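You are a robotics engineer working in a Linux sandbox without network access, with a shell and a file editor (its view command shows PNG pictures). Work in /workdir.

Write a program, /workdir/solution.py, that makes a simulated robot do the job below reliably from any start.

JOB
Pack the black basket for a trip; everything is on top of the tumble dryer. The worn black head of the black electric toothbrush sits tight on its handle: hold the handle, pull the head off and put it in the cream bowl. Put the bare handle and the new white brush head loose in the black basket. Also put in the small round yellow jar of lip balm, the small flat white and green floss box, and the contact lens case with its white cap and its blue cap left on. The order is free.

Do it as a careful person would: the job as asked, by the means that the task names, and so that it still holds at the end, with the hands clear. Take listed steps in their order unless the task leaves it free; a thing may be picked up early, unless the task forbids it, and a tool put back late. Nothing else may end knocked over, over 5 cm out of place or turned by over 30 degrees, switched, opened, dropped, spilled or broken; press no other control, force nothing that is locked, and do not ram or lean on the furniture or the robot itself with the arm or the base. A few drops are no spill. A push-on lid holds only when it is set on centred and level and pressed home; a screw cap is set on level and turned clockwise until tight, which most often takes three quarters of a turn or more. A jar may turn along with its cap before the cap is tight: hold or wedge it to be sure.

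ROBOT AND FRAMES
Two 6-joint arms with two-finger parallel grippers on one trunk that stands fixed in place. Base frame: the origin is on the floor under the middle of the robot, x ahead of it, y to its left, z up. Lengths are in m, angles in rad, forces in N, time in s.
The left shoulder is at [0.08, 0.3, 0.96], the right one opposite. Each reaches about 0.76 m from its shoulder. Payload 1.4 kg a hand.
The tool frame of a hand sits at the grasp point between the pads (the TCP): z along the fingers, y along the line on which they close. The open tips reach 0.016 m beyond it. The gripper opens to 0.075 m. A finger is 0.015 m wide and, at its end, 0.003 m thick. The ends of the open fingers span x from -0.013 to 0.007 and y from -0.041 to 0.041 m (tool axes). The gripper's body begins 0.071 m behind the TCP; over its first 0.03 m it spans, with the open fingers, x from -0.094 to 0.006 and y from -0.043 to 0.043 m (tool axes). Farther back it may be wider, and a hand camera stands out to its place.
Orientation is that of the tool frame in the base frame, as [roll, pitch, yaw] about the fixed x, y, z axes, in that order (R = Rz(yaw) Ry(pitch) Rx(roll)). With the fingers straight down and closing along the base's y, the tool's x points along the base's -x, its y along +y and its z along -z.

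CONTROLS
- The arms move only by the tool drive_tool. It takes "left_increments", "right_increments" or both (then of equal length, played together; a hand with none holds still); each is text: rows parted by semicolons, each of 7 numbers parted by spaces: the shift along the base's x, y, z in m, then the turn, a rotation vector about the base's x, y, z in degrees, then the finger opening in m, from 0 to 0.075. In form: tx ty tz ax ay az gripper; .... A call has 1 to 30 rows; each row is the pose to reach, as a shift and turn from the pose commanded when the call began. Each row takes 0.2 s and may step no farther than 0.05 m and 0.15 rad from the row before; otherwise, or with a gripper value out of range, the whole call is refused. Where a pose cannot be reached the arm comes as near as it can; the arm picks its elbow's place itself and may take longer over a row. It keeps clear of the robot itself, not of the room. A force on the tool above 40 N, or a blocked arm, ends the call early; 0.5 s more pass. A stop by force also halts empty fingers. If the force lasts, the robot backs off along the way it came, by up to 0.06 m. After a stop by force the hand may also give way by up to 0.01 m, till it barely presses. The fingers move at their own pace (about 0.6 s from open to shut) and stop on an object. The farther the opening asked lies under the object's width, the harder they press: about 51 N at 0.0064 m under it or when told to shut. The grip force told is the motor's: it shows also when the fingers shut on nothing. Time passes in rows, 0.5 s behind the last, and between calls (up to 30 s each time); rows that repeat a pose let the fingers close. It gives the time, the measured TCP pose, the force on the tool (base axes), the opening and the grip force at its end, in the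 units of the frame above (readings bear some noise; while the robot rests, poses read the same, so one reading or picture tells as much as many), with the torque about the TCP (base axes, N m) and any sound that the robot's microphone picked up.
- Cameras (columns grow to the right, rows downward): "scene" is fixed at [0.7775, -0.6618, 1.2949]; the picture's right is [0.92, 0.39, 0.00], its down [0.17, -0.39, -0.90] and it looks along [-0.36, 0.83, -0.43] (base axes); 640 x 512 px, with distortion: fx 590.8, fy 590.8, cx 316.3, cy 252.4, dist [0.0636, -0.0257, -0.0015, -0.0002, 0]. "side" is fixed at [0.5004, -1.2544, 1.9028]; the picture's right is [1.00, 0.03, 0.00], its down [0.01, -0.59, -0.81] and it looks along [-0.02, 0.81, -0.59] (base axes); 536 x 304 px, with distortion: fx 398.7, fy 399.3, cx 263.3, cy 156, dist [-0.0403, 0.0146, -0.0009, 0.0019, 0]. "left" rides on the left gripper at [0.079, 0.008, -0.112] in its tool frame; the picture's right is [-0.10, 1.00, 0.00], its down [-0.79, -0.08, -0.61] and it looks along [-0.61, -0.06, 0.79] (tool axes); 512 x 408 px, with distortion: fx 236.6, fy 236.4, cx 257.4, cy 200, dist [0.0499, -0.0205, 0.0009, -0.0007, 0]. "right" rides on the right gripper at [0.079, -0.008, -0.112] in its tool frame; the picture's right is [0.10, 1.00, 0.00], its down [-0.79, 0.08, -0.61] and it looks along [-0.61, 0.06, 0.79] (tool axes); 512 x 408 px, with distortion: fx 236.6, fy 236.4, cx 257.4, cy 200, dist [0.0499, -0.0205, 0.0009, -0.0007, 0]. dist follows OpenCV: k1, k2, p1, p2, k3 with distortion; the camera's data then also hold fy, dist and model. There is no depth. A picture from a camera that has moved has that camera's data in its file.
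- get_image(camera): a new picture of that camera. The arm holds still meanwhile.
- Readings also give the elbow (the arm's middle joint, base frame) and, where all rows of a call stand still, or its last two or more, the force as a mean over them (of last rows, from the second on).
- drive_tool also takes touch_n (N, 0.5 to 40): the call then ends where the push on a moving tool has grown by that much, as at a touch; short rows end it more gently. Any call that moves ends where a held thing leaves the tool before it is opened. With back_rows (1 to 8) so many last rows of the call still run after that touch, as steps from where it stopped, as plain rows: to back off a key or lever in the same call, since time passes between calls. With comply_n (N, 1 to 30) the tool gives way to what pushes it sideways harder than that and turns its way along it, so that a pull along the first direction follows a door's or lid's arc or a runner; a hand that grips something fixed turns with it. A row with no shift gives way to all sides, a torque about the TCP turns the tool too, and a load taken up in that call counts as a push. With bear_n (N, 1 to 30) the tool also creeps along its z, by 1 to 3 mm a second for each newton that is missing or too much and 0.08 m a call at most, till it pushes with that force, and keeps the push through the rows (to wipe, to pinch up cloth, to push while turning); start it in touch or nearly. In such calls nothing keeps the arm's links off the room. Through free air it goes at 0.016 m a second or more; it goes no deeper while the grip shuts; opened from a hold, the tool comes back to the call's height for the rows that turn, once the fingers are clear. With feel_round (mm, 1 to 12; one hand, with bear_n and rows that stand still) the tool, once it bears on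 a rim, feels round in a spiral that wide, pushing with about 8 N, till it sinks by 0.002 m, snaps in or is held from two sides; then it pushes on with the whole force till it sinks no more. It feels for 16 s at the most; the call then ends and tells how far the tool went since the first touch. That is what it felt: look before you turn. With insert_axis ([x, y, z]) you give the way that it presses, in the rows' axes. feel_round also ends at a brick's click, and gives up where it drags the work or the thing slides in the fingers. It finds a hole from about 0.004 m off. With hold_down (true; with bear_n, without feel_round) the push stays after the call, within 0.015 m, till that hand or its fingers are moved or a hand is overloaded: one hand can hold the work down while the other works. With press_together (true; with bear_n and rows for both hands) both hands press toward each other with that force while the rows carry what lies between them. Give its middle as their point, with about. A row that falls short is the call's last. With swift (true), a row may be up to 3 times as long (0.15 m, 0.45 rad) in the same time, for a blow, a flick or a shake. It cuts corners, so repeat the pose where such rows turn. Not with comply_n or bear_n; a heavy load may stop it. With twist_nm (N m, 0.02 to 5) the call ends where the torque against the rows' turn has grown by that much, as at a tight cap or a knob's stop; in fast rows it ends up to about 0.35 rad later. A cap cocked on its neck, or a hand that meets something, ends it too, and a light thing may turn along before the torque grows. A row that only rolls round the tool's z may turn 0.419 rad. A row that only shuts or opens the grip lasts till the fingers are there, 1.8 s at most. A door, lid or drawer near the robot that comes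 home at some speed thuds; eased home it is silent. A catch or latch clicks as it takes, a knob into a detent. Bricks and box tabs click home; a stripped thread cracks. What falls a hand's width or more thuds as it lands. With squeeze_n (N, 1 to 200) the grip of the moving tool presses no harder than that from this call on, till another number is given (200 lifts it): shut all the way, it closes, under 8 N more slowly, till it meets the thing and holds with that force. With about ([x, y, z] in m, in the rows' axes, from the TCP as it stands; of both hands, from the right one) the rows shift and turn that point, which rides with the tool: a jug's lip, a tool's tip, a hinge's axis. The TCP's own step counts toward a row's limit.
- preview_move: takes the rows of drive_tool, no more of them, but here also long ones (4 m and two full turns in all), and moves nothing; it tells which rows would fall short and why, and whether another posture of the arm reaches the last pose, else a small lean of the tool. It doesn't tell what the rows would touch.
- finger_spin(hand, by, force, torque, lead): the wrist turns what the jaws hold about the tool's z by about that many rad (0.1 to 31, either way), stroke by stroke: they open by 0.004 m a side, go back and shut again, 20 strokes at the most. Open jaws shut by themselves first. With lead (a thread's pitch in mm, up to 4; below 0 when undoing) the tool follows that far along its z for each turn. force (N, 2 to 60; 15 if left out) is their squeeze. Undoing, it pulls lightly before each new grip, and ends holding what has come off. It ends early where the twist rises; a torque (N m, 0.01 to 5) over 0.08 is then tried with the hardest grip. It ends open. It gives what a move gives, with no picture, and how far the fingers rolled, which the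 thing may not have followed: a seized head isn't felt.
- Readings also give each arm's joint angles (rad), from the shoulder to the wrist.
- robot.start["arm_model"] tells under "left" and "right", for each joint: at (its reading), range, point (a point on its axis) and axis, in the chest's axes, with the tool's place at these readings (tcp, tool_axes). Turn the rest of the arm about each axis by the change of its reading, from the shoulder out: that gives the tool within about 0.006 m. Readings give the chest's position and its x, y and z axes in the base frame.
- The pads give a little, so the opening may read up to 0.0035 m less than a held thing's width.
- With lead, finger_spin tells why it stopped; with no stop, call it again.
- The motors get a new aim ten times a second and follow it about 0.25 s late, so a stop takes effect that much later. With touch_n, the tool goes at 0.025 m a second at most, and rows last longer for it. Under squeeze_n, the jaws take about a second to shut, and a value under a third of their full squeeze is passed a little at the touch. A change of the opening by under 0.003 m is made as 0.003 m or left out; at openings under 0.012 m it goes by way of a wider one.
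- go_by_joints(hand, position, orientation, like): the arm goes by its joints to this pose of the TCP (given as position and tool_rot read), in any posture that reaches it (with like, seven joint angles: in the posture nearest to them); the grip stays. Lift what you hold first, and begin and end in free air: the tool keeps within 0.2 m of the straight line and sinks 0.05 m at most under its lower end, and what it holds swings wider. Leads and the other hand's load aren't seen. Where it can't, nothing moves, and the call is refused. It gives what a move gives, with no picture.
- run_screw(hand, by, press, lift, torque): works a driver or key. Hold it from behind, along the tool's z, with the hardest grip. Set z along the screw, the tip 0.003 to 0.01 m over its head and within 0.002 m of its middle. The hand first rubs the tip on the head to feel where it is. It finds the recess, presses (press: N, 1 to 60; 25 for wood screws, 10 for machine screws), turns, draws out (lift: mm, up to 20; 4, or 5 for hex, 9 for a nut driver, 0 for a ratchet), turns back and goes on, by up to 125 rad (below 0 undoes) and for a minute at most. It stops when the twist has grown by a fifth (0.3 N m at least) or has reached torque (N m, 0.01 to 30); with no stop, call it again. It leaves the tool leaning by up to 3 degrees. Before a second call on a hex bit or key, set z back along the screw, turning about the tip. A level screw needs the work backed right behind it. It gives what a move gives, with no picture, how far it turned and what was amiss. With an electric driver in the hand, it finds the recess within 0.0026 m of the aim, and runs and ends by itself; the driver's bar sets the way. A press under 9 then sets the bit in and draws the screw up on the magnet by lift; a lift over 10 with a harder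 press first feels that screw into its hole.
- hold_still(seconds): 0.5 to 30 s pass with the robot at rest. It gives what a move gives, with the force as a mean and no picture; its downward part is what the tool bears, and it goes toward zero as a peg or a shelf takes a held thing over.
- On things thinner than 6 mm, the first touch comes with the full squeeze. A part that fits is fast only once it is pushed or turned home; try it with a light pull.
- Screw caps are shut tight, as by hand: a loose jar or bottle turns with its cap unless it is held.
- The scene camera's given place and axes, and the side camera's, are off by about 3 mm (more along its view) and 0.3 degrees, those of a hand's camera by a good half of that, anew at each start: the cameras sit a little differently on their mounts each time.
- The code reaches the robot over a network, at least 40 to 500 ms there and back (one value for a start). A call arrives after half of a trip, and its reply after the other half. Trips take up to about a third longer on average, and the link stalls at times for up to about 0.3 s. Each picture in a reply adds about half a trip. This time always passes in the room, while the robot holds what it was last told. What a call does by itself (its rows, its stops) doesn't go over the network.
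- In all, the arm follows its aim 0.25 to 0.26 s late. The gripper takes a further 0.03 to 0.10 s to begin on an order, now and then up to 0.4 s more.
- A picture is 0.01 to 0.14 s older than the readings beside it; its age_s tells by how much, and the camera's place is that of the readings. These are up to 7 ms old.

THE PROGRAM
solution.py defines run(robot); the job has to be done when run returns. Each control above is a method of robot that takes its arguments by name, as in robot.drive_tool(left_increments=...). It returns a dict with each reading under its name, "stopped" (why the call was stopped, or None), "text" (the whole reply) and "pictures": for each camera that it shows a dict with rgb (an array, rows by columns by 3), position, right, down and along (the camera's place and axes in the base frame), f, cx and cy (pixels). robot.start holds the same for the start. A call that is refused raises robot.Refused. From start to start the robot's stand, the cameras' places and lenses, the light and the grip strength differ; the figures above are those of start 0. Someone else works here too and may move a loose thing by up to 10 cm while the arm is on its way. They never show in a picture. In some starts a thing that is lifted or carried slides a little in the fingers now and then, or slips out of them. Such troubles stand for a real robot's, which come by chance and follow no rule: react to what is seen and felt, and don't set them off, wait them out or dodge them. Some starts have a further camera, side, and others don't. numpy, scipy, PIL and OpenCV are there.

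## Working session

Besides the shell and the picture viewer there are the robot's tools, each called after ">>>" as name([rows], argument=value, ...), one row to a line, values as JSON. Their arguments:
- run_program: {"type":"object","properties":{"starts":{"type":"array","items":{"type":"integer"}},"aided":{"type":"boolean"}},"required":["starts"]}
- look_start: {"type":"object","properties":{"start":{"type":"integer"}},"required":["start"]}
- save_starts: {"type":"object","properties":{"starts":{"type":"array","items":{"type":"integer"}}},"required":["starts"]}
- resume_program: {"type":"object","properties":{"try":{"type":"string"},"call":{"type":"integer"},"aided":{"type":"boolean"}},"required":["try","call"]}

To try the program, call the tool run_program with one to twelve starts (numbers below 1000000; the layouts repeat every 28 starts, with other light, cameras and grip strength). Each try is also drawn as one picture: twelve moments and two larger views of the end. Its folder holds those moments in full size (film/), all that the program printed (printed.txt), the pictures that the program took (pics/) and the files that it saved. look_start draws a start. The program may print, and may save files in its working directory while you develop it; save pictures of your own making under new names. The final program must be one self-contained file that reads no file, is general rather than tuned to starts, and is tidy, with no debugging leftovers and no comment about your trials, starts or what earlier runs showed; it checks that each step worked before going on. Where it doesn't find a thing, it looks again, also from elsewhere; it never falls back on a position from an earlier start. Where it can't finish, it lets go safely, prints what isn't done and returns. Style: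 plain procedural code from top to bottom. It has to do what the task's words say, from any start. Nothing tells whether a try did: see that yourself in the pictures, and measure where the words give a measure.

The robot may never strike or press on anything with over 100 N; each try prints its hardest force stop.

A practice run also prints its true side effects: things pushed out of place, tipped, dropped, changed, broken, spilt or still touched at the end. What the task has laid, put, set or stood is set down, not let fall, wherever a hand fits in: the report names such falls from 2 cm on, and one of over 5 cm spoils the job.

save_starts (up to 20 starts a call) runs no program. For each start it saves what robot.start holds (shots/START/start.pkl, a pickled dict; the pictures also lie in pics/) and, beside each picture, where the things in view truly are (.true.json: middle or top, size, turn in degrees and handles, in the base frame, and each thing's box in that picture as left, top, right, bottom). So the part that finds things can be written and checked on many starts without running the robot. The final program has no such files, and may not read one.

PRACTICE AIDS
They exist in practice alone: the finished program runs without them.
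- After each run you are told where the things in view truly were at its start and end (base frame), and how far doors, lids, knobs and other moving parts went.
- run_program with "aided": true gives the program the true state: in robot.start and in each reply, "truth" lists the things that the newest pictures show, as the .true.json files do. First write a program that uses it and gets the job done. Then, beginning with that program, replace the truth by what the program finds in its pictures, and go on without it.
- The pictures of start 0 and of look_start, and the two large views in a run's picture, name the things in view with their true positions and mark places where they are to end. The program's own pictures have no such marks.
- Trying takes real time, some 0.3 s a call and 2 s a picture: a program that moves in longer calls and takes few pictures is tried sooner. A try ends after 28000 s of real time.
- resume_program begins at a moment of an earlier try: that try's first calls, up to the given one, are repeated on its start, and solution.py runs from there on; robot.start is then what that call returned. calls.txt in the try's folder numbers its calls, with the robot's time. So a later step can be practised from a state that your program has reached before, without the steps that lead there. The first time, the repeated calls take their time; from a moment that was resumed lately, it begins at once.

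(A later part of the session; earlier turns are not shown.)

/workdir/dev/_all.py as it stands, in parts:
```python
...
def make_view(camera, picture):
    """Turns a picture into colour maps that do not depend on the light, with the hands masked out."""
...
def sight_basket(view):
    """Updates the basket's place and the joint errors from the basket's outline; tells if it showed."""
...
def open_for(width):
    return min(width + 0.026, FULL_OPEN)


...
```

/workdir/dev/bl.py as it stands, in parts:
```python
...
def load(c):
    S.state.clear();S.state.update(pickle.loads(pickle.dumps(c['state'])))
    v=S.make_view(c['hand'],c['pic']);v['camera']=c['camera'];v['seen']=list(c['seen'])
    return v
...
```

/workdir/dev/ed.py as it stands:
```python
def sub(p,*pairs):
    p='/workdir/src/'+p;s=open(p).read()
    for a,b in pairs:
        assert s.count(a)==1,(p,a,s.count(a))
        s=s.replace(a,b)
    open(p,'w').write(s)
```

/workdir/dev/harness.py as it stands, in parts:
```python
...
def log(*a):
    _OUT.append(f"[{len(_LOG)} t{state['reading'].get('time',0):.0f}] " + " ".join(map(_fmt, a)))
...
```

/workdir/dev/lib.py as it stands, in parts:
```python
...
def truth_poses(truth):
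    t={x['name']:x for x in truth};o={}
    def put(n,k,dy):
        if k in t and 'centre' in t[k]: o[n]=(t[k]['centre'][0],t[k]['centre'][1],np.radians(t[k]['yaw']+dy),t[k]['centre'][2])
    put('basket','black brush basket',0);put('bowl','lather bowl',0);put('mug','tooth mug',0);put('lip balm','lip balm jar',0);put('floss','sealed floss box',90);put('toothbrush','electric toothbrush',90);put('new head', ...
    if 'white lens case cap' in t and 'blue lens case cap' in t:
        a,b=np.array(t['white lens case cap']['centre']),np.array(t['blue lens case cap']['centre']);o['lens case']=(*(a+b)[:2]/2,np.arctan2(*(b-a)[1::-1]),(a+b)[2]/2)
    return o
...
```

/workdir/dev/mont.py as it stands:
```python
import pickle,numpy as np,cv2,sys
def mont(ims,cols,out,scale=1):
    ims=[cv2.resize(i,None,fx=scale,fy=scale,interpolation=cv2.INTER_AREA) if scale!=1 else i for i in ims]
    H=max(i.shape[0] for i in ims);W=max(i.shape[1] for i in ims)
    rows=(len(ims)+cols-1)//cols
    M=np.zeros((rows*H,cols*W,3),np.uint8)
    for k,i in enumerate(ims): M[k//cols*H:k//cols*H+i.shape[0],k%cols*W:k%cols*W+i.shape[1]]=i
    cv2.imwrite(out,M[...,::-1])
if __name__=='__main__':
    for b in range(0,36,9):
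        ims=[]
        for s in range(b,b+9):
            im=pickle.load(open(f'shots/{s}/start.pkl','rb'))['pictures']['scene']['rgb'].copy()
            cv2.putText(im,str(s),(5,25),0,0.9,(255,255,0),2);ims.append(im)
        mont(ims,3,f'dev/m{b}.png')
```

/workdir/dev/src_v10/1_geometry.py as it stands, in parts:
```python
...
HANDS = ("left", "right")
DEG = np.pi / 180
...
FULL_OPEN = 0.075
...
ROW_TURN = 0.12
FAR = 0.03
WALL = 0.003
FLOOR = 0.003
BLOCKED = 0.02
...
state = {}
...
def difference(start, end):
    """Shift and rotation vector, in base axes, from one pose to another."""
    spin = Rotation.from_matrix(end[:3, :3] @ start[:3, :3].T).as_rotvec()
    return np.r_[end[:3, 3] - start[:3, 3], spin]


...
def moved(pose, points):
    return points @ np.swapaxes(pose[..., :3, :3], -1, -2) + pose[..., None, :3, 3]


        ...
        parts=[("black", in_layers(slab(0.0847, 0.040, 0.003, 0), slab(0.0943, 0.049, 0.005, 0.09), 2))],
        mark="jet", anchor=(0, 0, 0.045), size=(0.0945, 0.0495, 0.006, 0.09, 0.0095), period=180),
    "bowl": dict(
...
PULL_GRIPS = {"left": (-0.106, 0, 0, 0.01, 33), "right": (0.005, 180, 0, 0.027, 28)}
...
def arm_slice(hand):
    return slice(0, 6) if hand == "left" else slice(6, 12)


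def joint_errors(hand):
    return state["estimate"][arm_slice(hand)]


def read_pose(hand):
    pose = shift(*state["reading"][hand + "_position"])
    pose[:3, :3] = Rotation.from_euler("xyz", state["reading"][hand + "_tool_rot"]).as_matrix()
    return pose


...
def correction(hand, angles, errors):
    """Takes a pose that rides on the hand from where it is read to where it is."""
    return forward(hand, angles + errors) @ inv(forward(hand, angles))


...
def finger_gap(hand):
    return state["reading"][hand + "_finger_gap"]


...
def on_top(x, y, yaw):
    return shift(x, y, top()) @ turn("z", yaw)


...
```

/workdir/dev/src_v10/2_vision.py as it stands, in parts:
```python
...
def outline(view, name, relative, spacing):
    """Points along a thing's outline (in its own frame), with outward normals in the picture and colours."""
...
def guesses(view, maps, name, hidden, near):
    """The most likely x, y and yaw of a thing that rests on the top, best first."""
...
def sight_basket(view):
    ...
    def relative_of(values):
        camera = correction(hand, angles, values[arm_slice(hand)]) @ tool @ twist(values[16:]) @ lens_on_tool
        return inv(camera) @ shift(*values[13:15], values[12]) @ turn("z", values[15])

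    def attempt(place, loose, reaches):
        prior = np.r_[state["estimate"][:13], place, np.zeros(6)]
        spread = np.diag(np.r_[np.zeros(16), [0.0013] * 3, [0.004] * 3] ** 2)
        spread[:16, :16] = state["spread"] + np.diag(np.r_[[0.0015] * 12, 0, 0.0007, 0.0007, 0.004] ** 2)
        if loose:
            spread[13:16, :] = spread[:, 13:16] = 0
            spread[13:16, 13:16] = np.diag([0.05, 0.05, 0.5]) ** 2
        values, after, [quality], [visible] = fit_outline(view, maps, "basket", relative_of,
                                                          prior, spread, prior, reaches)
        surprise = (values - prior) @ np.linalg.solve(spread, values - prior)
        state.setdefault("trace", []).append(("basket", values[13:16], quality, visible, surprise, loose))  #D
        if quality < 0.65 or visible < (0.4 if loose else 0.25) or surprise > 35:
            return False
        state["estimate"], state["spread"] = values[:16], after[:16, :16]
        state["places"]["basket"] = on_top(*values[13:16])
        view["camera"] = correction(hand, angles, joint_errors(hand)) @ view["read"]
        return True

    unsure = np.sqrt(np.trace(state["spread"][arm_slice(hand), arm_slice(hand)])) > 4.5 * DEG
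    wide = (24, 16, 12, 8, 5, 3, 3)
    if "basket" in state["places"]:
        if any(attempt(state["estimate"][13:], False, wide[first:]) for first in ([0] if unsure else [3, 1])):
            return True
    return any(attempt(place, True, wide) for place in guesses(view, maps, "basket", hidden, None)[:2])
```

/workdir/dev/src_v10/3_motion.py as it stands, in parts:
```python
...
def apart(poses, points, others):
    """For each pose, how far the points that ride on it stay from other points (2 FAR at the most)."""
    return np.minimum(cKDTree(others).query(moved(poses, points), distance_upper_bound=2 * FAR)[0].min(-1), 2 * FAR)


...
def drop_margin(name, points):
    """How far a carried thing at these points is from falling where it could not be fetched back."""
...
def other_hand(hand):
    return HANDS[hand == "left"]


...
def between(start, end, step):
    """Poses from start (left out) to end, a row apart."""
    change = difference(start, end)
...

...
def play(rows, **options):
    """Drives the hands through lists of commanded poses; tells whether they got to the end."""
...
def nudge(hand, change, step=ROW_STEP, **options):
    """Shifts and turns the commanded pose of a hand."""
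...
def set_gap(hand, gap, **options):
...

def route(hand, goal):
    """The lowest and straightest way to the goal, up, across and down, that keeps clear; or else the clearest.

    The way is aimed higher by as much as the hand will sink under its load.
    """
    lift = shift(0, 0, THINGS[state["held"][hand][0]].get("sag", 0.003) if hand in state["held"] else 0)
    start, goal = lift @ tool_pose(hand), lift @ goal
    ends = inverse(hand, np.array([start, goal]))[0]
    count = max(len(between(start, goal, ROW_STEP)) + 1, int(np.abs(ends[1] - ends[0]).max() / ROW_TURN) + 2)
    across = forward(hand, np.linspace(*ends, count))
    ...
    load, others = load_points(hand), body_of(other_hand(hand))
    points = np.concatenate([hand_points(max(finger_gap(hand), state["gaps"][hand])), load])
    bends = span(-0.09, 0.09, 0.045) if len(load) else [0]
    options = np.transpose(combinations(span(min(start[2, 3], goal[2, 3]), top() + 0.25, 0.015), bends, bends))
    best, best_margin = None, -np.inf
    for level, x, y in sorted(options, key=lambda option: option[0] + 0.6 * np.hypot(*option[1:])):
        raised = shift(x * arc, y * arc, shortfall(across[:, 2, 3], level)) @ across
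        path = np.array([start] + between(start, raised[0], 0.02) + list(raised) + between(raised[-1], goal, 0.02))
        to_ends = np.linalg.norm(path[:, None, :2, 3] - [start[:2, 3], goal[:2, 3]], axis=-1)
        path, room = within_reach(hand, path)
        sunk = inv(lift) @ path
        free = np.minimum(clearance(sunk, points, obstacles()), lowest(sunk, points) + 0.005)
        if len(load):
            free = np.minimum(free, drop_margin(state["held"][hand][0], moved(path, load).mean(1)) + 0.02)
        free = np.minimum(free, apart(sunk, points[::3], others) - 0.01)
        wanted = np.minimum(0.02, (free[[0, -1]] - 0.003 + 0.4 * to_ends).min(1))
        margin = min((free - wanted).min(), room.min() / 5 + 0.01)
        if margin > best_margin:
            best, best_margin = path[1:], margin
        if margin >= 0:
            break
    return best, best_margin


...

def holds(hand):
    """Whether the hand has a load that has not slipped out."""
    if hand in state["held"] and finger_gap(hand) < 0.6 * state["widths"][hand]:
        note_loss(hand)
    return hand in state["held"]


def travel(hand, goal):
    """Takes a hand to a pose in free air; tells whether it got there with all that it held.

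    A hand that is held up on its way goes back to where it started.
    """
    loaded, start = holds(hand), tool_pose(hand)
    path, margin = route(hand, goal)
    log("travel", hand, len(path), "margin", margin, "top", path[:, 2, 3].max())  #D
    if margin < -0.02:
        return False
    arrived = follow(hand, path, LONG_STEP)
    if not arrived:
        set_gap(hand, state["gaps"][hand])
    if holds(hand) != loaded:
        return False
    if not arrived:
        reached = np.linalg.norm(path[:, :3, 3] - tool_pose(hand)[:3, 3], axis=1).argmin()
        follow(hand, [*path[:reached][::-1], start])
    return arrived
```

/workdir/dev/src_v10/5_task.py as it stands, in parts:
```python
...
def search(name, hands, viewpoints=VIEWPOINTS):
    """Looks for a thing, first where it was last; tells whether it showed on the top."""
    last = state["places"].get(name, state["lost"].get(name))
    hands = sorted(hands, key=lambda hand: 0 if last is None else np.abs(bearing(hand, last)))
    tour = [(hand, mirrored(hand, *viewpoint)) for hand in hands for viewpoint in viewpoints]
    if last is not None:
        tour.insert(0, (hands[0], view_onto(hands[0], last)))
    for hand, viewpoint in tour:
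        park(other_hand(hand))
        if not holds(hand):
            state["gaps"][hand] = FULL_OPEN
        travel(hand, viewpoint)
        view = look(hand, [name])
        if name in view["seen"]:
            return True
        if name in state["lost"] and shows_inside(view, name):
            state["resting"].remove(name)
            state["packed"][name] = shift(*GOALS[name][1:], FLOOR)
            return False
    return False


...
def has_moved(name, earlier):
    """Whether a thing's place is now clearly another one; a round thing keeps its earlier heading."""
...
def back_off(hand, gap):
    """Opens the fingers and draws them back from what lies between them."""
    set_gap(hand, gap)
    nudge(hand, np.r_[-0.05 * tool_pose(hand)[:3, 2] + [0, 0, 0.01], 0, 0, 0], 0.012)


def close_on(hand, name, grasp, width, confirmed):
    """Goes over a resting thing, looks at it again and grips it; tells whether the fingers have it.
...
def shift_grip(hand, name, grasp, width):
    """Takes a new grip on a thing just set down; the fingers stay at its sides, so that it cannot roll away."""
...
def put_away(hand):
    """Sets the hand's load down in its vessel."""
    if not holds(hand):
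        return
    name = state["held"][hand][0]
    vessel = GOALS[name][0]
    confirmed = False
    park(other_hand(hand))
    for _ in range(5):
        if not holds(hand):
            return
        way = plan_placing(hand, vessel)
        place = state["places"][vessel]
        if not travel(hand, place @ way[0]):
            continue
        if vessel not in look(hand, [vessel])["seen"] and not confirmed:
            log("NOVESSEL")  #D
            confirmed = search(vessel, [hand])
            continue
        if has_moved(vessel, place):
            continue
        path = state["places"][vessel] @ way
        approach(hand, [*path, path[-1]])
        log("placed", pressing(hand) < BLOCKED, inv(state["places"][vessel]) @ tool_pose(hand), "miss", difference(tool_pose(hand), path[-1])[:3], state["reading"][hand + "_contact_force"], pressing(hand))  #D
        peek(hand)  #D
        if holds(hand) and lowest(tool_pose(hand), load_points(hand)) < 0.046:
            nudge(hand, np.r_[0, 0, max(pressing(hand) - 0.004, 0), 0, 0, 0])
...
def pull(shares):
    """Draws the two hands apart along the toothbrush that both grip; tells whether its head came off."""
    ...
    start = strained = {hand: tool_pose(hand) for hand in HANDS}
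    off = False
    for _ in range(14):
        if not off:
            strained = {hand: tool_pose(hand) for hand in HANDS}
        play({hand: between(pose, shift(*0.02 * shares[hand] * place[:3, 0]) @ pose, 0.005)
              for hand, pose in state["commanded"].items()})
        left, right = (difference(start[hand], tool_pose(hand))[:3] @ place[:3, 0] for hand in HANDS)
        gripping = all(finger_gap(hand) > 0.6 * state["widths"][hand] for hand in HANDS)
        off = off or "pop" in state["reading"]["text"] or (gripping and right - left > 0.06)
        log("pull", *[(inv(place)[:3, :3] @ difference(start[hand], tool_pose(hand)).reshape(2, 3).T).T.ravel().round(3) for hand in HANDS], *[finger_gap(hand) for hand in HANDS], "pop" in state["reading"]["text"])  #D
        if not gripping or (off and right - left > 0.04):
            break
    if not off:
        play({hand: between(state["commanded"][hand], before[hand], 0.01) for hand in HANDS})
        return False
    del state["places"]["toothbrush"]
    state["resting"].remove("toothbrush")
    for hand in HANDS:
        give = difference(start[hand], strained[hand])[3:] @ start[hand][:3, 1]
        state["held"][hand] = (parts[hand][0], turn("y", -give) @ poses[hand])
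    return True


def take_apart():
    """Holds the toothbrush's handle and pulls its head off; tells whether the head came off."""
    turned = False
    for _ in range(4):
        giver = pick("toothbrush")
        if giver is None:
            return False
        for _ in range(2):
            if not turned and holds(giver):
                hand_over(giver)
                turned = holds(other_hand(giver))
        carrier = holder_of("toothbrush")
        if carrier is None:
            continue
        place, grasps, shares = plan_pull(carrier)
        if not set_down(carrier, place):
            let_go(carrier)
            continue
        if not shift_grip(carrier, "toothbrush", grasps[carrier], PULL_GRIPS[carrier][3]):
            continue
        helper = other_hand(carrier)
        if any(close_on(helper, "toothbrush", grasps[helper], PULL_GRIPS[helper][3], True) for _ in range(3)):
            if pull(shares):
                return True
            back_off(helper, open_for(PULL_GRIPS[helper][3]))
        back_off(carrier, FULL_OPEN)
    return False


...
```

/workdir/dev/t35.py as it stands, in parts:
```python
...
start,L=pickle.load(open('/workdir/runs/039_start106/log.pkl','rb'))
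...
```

```bash
cd /workdir/dev && cat > /tmp/e1.py <<'EOF'
from ed import sub
sub('1_geometry.py',
('''FAR = 0.03
''','''FAR = 0.03
BERTH = 0.028
'''),
('''        mark="jet", anchor=(0, 0, 0.045), size''','''        halo=4, mark="jet", anchor=(0, 0, 0.045), size'''))
sub('3_motion.py',
('''def route(hand, goal):
''','''def leeway(path, values, wanted):
    """How far the values along a path stay over the wanted one; near its ends, those of the ends will do."""
    to_ends = np.linalg.norm(path[:, None, :2, 3] - path[[0, -1], :2, 3], axis=-1)
    return (values - np.minimum(wanted, (values[[0, -1]] - 0.003 + 0.4 * to_ends).min(1))).min()


def route(hand, goal):
'''),
('''        to_ends = np.linalg.norm(path[:, None, :2, 3] - [start[:2, 3], goal[:2, 3]], axis=-1)
''',''),
('''        if len(load):
            free = np.minimum(free, drop_margin(state["held"][hand][0], moved(path, load).mean(1)) + 0.02)
        free = np.minimum(free, apart(sunk, points[::3], others) - 0.01)
        wanted = np.minimum(0.02, (free[[0, -1]] - 0.003 + 0.4 * to_ends).min(1))
        margin = min((free - wanted).min(), room.min() / 5 + 0.01)
''','''        free = np.minimum(free, apart(sunk, points[::3], others) - 0.005)
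        margin = min(leeway(path, free, BERTH), room.min() / 5 + 0.01)
        if len(load):
            inside = drop_margin(state["held"][hand][0], moved(path, load).mean(1))
            margin = min(margin, 0.2 * leeway(path, inside, 0))
'''),
('''    if margin < -0.02:''','''    if margin < -0.022:'''),
('''def holds(hand):
    """Whether the hand has a load that has not slipped out."""
    if hand in state["held"] and finger_gap(hand) < 0.6 * state["widths"][hand]:
''','''def gripping(hand):
    """Whether the fingers are still shut on what they last took."""
    return state["gaps"][hand] == 0 and finger_gap(hand) > 0.6 * state["widths"][hand]


def holds(hand):
    """Whether the hand has a load that has not slipped out."""
    if hand in state["held"] and finger_gap(hand) < 0.6 * state["widths"][hand]:
'''))
sub('2_vision.py',
('''        if quality < 0.65 or visible < (0.4 if loose else 0.25) or surprise > 35:
            return False
        state["estimate"], state["spread"] = values[:16], after[:16, :16]
        state["places"]["basket"] = on_top(*values[13:16])
        view["camera"] = correction(hand, angles, joint_errors(hand)) @ view["read"]
        return True

    unsure = np.sqrt(np.trace(state["spread"][arm_slice(hand), arm_slice(hand)])) > 4.5 * DEG
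    wide = (24, 16, 12, 8, 5, 3, 3)
    if "basket" in state["places"]:
        if any(attempt(state["estimate"][13:], False, wide[first:]) for first in ([0] if unsure else [3, 1])):
            return True
    return any(attempt(place, True, wide) for place in guesses(view, maps, "basket", hidden, None)[:2])
''','''        sound = quality >= 0.65 and visible >= (0.4 if loose else 0.25) and surprise <= 35
        matched = quality * visible * len(outline(view, "basket", relative_of(values), 3)[0])
        return [(matched, values[:16], after[:16, :16])] if sound else []

    unsure = np.sqrt(np.trace(state["spread"][arm_slice(hand), arm_slice(hand)])) > 4.5 * DEG
    wide = (24, 16, 12, 8, 5, 3, 3)
    fits = []
    if "basket" in state["places"]:
        for first in [0] if unsure else [3, 1]:
            fits = fits or attempt(state["estimate"][13:], False, wide[first:])
    fits = fits or [fit for place in guesses(view, maps, "basket", hidden, None) for fit in attempt(place, True, wide)]
    if fits:
        _, state["estimate"], state["spread"] = max(fits, key=lambda fit: fit[0])
        state["places"]["basket"] = on_top(*state["estimate"][13:])
        view["camera"] = correction(hand, angles, joint_errors(hand)) @ view["read"]
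    return bool(fits)
'''))
sub('5_task.py',
('''    """Opens the fingers and draws them back from what lies between them."""
    set_gap(hand, gap)
''','''    """Opens the fingers and draws them back; empty ones stay shut, as they would sweep aside what lies by them."""
    if finger_gap(hand) > 0.003:
        set_gap(hand, gap)
'''),
('''    if not holds(hand):
        return False
    nudge(hand, difference(state["commanded"][hand], read_pose(hand)))
''','''    if not holds(hand):
        back_off(hand, 0)
        return False
    nudge(hand, difference(state["commanded"][hand], read_pose(hand)))
'''),
('''    """Sets the hand's load down in its vessel."""
''','''    """Sets the hand's load down in its vessel, once two looks agree on where that is."""
'''),
('''    for _ in range(5):
        if not holds(hand):
            return
        way = plan_placing''','''    for _ in range(7):
        if not holds(hand):
            return
        way = plan_placing'''),
('''            confirmed = search(vessel, [hand])
''','''            confirmed = search(vessel, [hand]) and not has_moved(vessel, place)
'''),
('''        gripping = all(finger_gap(hand) > 0.6 * state["widths"][hand] for hand in HANDS)
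        off = off or "pop" in state["reading"]["text"] or (gripping and right - left > 0.06)
''','''        both = all(map(gripping, HANDS))
        off = off or "pop" in state["reading"]["text"] or (both and right - left > 0.06)
'''),
('''        if not gripping or (off and right - left > 0.04):
            break
    if not off:
        play({hand: between(state["commanded"][hand], before[hand], 0.01) for hand in HANDS})
        return False
''','''        if not both or (off and right - left > 0.04):
            break
    for hand in HANDS:
        if not gripping(hand):
            back_off(hand, 0)
    if not off:
        play({hand: between(pose, before[hand] if gripping(hand) else pose, 0.01)
              for hand, pose in state["commanded"].items()})
        return False
'''),
('''def take_apart():
''','''def join_and_pull(grasps, shares):
    """One hand has the resting toothbrush; the other joins it for the pull, anew if one of them slips off."""
    for _ in range(6):
        free = [hand for hand in HANDS if not gripping(hand)]
        if len(free) == 2:
            break
        if all(close_on(hand, "toothbrush", grasps[hand], PULL_GRIPS[hand][3], True) for hand in free) and pull(shares):
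            return True
    for hand in filter(gripping, HANDS):
        back_off(hand, open_for(PULL_GRIPS[hand][3]))
    return False


def take_apart():
'''),
('''        if not shift_grip(carrier, "toothbrush", grasps[carrier], PULL_GRIPS[carrier][3]):
            continue
        helper = other_hand(carrier)
        if any(close_on(helper, "toothbrush", grasps[helper], PULL_GRIPS[helper][3], True) for _ in range(3)):
            if pull(shares):
                return True
            back_off(helper, open_for(PULL_GRIPS[helper][3]))
        back_off(carrier, FULL_OPEN)
    return False
''','''        if shift_grip(carrier, "toothbrush", grasps[carrier], PULL_GRIPS[carrier][3]) and join_and_pull(grasps, shares):
            return True
    return False
'''))
EOF
python - < /tmp/e1.py && python t32.py && python t35.py
```

```text
get_image
208 tool [ 0.448 -0.076  0.867] False [0.848 0.475 0.089 0.014]
     [0.476 0.089 0.014] q0.26 v0.36 s0.1 False
     [0.475 0.089 0.014] q0.25 v0.36 s0.2 False
     [0.533 0.109 2.794] q1.00 v0.28 s0.2 True
     [0.547 0.104 2.794] q1.00 v0.27 s0.2 True
     [0.547 0.104 2.793] q1.00 v0.28 s0.3 True
     [0.496 0.123 2.793] q0.86 v0.34 s0.3 True
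     [ 0.546  0.105 -0.347] q0.99 v0.28 s1.2 True
     [0.52  0.159 1.223] q0.69 v0.35 s0.6 True
210 tool [0.451 0.078 1.01 ] True [ 0.848  0.528  0.111 -0.353]
     [0.476 0.089 0.013] q0.05 v0.38 s0.2 False
     [0.476 0.09  0.014] q0.05 v0.40 s0.9 False
     [0.534 0.109 2.794] q0.70 v0.72 s0.5 True
     [ 0.528  0.111 -0.353] q1.00 v0.68 s0.7 True
     [0.528 0.111 2.788] q1.00 v0.68 s0.4 True
     [ 0.528  0.11  -0.353] q1.00 v0.68 s0.6 True
     [0.528 0.11  2.788] q1.00 v0.68 s0.7 True
     [0.61  0.089 2.903] q0.48 v0.48 s0.2 True
213 tool [0.41  0.029 1.002] True [ 0.848  0.529  0.109 -0.355]
     [ 0.529  0.109 -0.355] q1.00 v0.44 s1.0 False
215 tool [0.566 0.112 1.014] True [ 0.847  0.53   0.11  -0.357]
     [ 0.53   0.11  -0.357] q0.96 v0.26 s3.3 False
226 tool [0.57  0.106 1.003] True [ 0.848  0.529  0.11  -0.364]
     [ 0.529  0.11  -0.364] q0.72 v0.27 s16.9 False
234 tool [0.572 0.111 1.003] True [ 0.848  0.529  0.109 -0.369]
     [ 0.529  0.109 -0.369] q0.85 v0.26 s6.1 False
25 margin 0.0006 top 0.993 min clr 0.030 [0.295 0.101 0.909] mid [0.41  0.193 0.993]
25 margin 0.0006 top 0.991 min clr 0.030 [0.296 0.103 0.907] mid [0.41  0.195 0.991]
21 margin 0.0004 top 0.949 min clr 0.030 [0.297 0.101 0.907] mid [0.368 0.235 0.949]
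25 margin 0.0006 top 0.993 min clr 0.030 [0.297 0.102 0.909] mid [0.412 0.195 0.993]
21 margin 0.0004 top 0.950 min clr 0.030 [0.296 0.101 0.909] mid [0.368 0.235 0.95 ]
25 margin 0.0006 top 0.991 min clr 0.030 [0.295 0.102 0.907] mid [0.41  0.193 0.991]
21 margin 0.0004 top 0.949 min clr 0.030 [0.296 0.101 0.908] mid [0.368 0.235 0.949]
25 margin 0.0006 top 0.991 min clr 0.030 [0.293 0.1   0.907] mid [0.409 0.191 0.991]
25 margin 0.0006 top 0.994 min clr 0.030 [0.296 0.099 0.91 ] mid [0.411 0.19  0.994]
21 margin 0.0003 top 0.950 min clr 0.030 [0.329 0.173 0.95 ] mid [0.369 0.236 0.95 ]
21 margin 0.0000 top 0.947 min clr 0.030 [0.294 0.101 0.906] mid [0.366 0.235 0.947]
21 margin 0.0004 top 0.949 min clr 0.030 [0.296 0.098 0.908] mid [0.369 0.232 0.949]
21 margin 0.0004 top 0.949 min clr 0.030 [0.296 0.099 0.908] mid [0.368 0.234 0.949]
21 margin 0.0003 top 0.948 min clr 0.030 [0.298 0.104 0.907] mid [0.369 0.239 0.948]
21 margin 0.0003 top 0.948 min clr 0.030 [0.298 0.105 0.907] mid [0.369 0.241 0.948]
21 margin 0.0004 top 0.949 min clr 0.030 [0.297 0.101 0.908] mid [0.369 0.236 0.949]
```

View /workdir/dev/v.png

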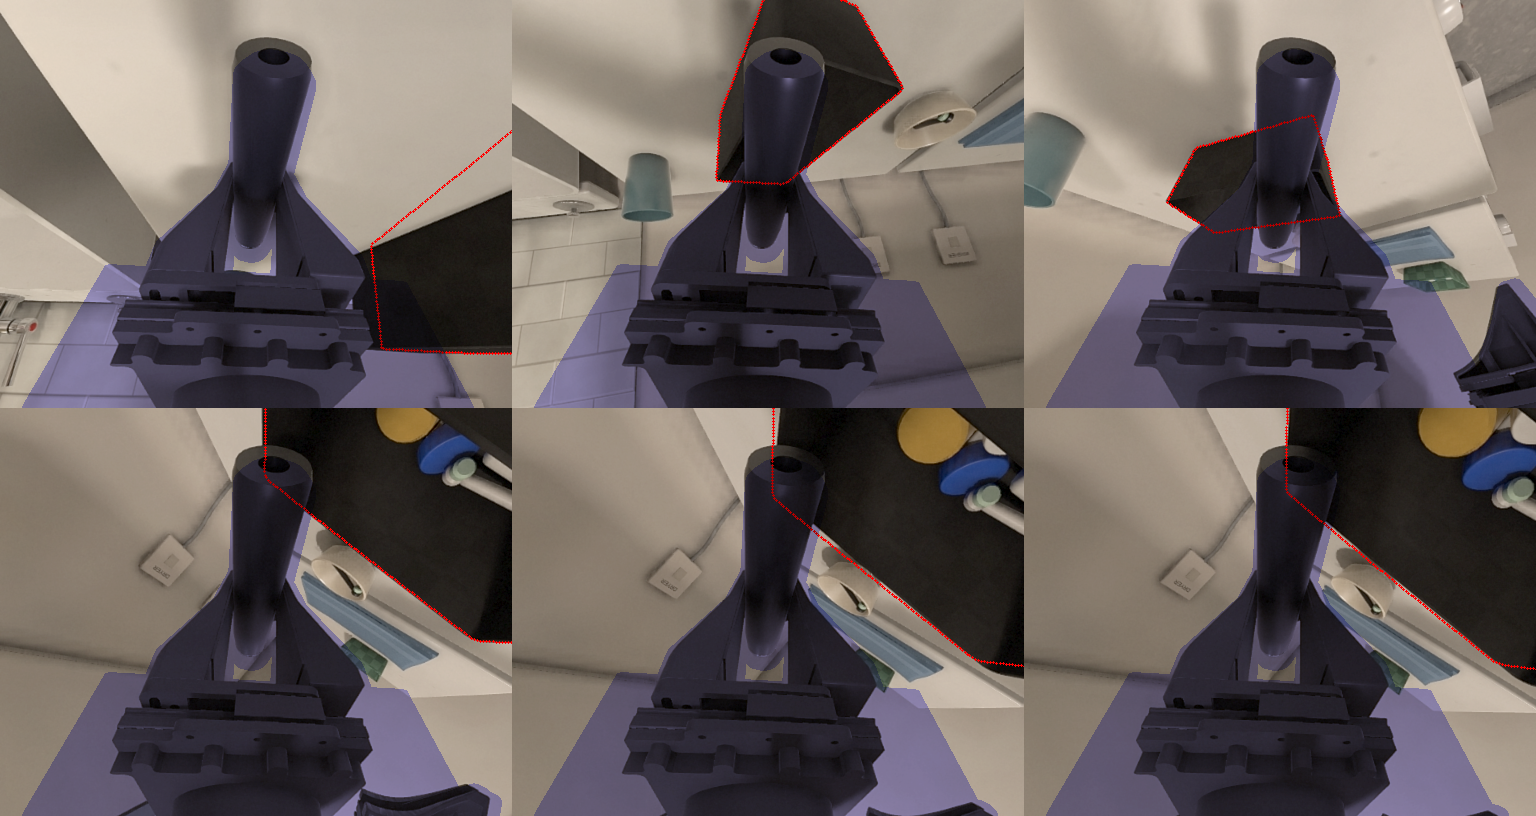

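```bash
cd /workdir/dev && cat > t36.py <<'EOF'
import pickle,glob,numpy as np,sys,time
from lib import *
S.log=lambda *a:None
fs=sorted(glob.glob('/workdir/runs/0[23]*/log.pkl'))[int(sys.argv[1])::2]
out=[]
for f in fs:
    try: start,L=pickle.load(open(f,'rb'))
    except Exception: continue
    for i,(n,k,o,s) in enumerate(L):
        if n!='get_image' or k['camera'] not in S.HANDS or 'known top' not in s and 'estimate' not in s: continue
        if len(s['estimate'])!=16: continue
        S.state.clear();S.state.update(pickle.loads(pickle.dumps(s)));S.state['trace']=[]
        v=S.make_view(k['camera'],o['pictures'][k['camera']])
        known='basket' in S.state['places'];t0=time.time()
        ok=S.sight_basket(v)
        t=truth_poses(o.get('truth') or []).get('basket')
        out.append((f.split('/')[-2],i,known,ok,S.state['estimate'][13:].copy(),t,S.state['trace'],time.time()-t0))
pickle.dump(out,open(f'/tmp/b{sys.argv[1]}.pkl','wb'))
EOF
(OMP_NUM_THREADS=1 timeout 560 python t36.py 0 & OMP_NUM_THREADS=1 timeout 560 python t36.py 1; wait); ls -la /tmp/b0.pkl /tmp/b1.pkl
```

```text
-rw-r--r-- 1 agent agent 673939 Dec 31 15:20 /tmp/b0.pkl
-rw-r--r-- 1 agent agent 670760 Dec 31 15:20 /tmp/b1.pkl
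```

```bash
cd /workdir && ls && wc -l src/*.py && cat dev/t36.py && ls -la /tmp/b*.pkl
```

```text
dev
pics
runs
shots
solution.py
src
start0
  343 src/1_geometry.py
  388 src/2_vision.py
  299 src/3_motion.py
  244 src/4_plans.py
  454 src/5_task.py
 1728 total
import pickle,glob,numpy as np,sys,time
from lib import *
S.log=lambda *a:None
fs=sorted(glob.glob('/workdir/runs/0[23]*/log.pkl'))[int(sys.argv[1])::2]
out=[]
for f in fs:
    try: start,L=pickle.load(open(f,'rb'))
    except Exception: continue
    for i,(n,k,o,s) in enumerate(L):
        if n!='get_image' or k['camera'] not in S.HANDS or 'known top' not in s and 'estimate' not in s: continue
        if len(s['estimate'])!=16: continue
        S.state.clear();S.state.update(pickle.loads(pickle.dumps(s)));S.state['trace']=[]
        v=S.make_view(k['camera'],o['pictures'][k['camera']])
        known='basket' in S.state['places'];t0=time.time()
        ok=S.sight_basket(v)
        t=truth_poses(o.get('truth') or []).get('basket')
        out.append((f.split('/')[-2],i,known,ok,S.state['estimate'][13:].copy(),t,S.state['trace'],time.time()-t0))
pickle.dump(out,open(f'/tmp/b{sys.argv[1]}.pkl','wb'))
-rw-r--r-- 1 agent agent 33261102 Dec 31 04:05 /tmp/b.pkl
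-rw-r--r-- 1 agent agent   673939 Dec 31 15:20 /tmp/b0.pkl
-rw-r--r-- 1 agent agent   670760 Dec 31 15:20 /tmp/b1.pkl
-rw-r--r-- 1 agent agent  4281956 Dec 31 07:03 /tmp/b2.pkl
```

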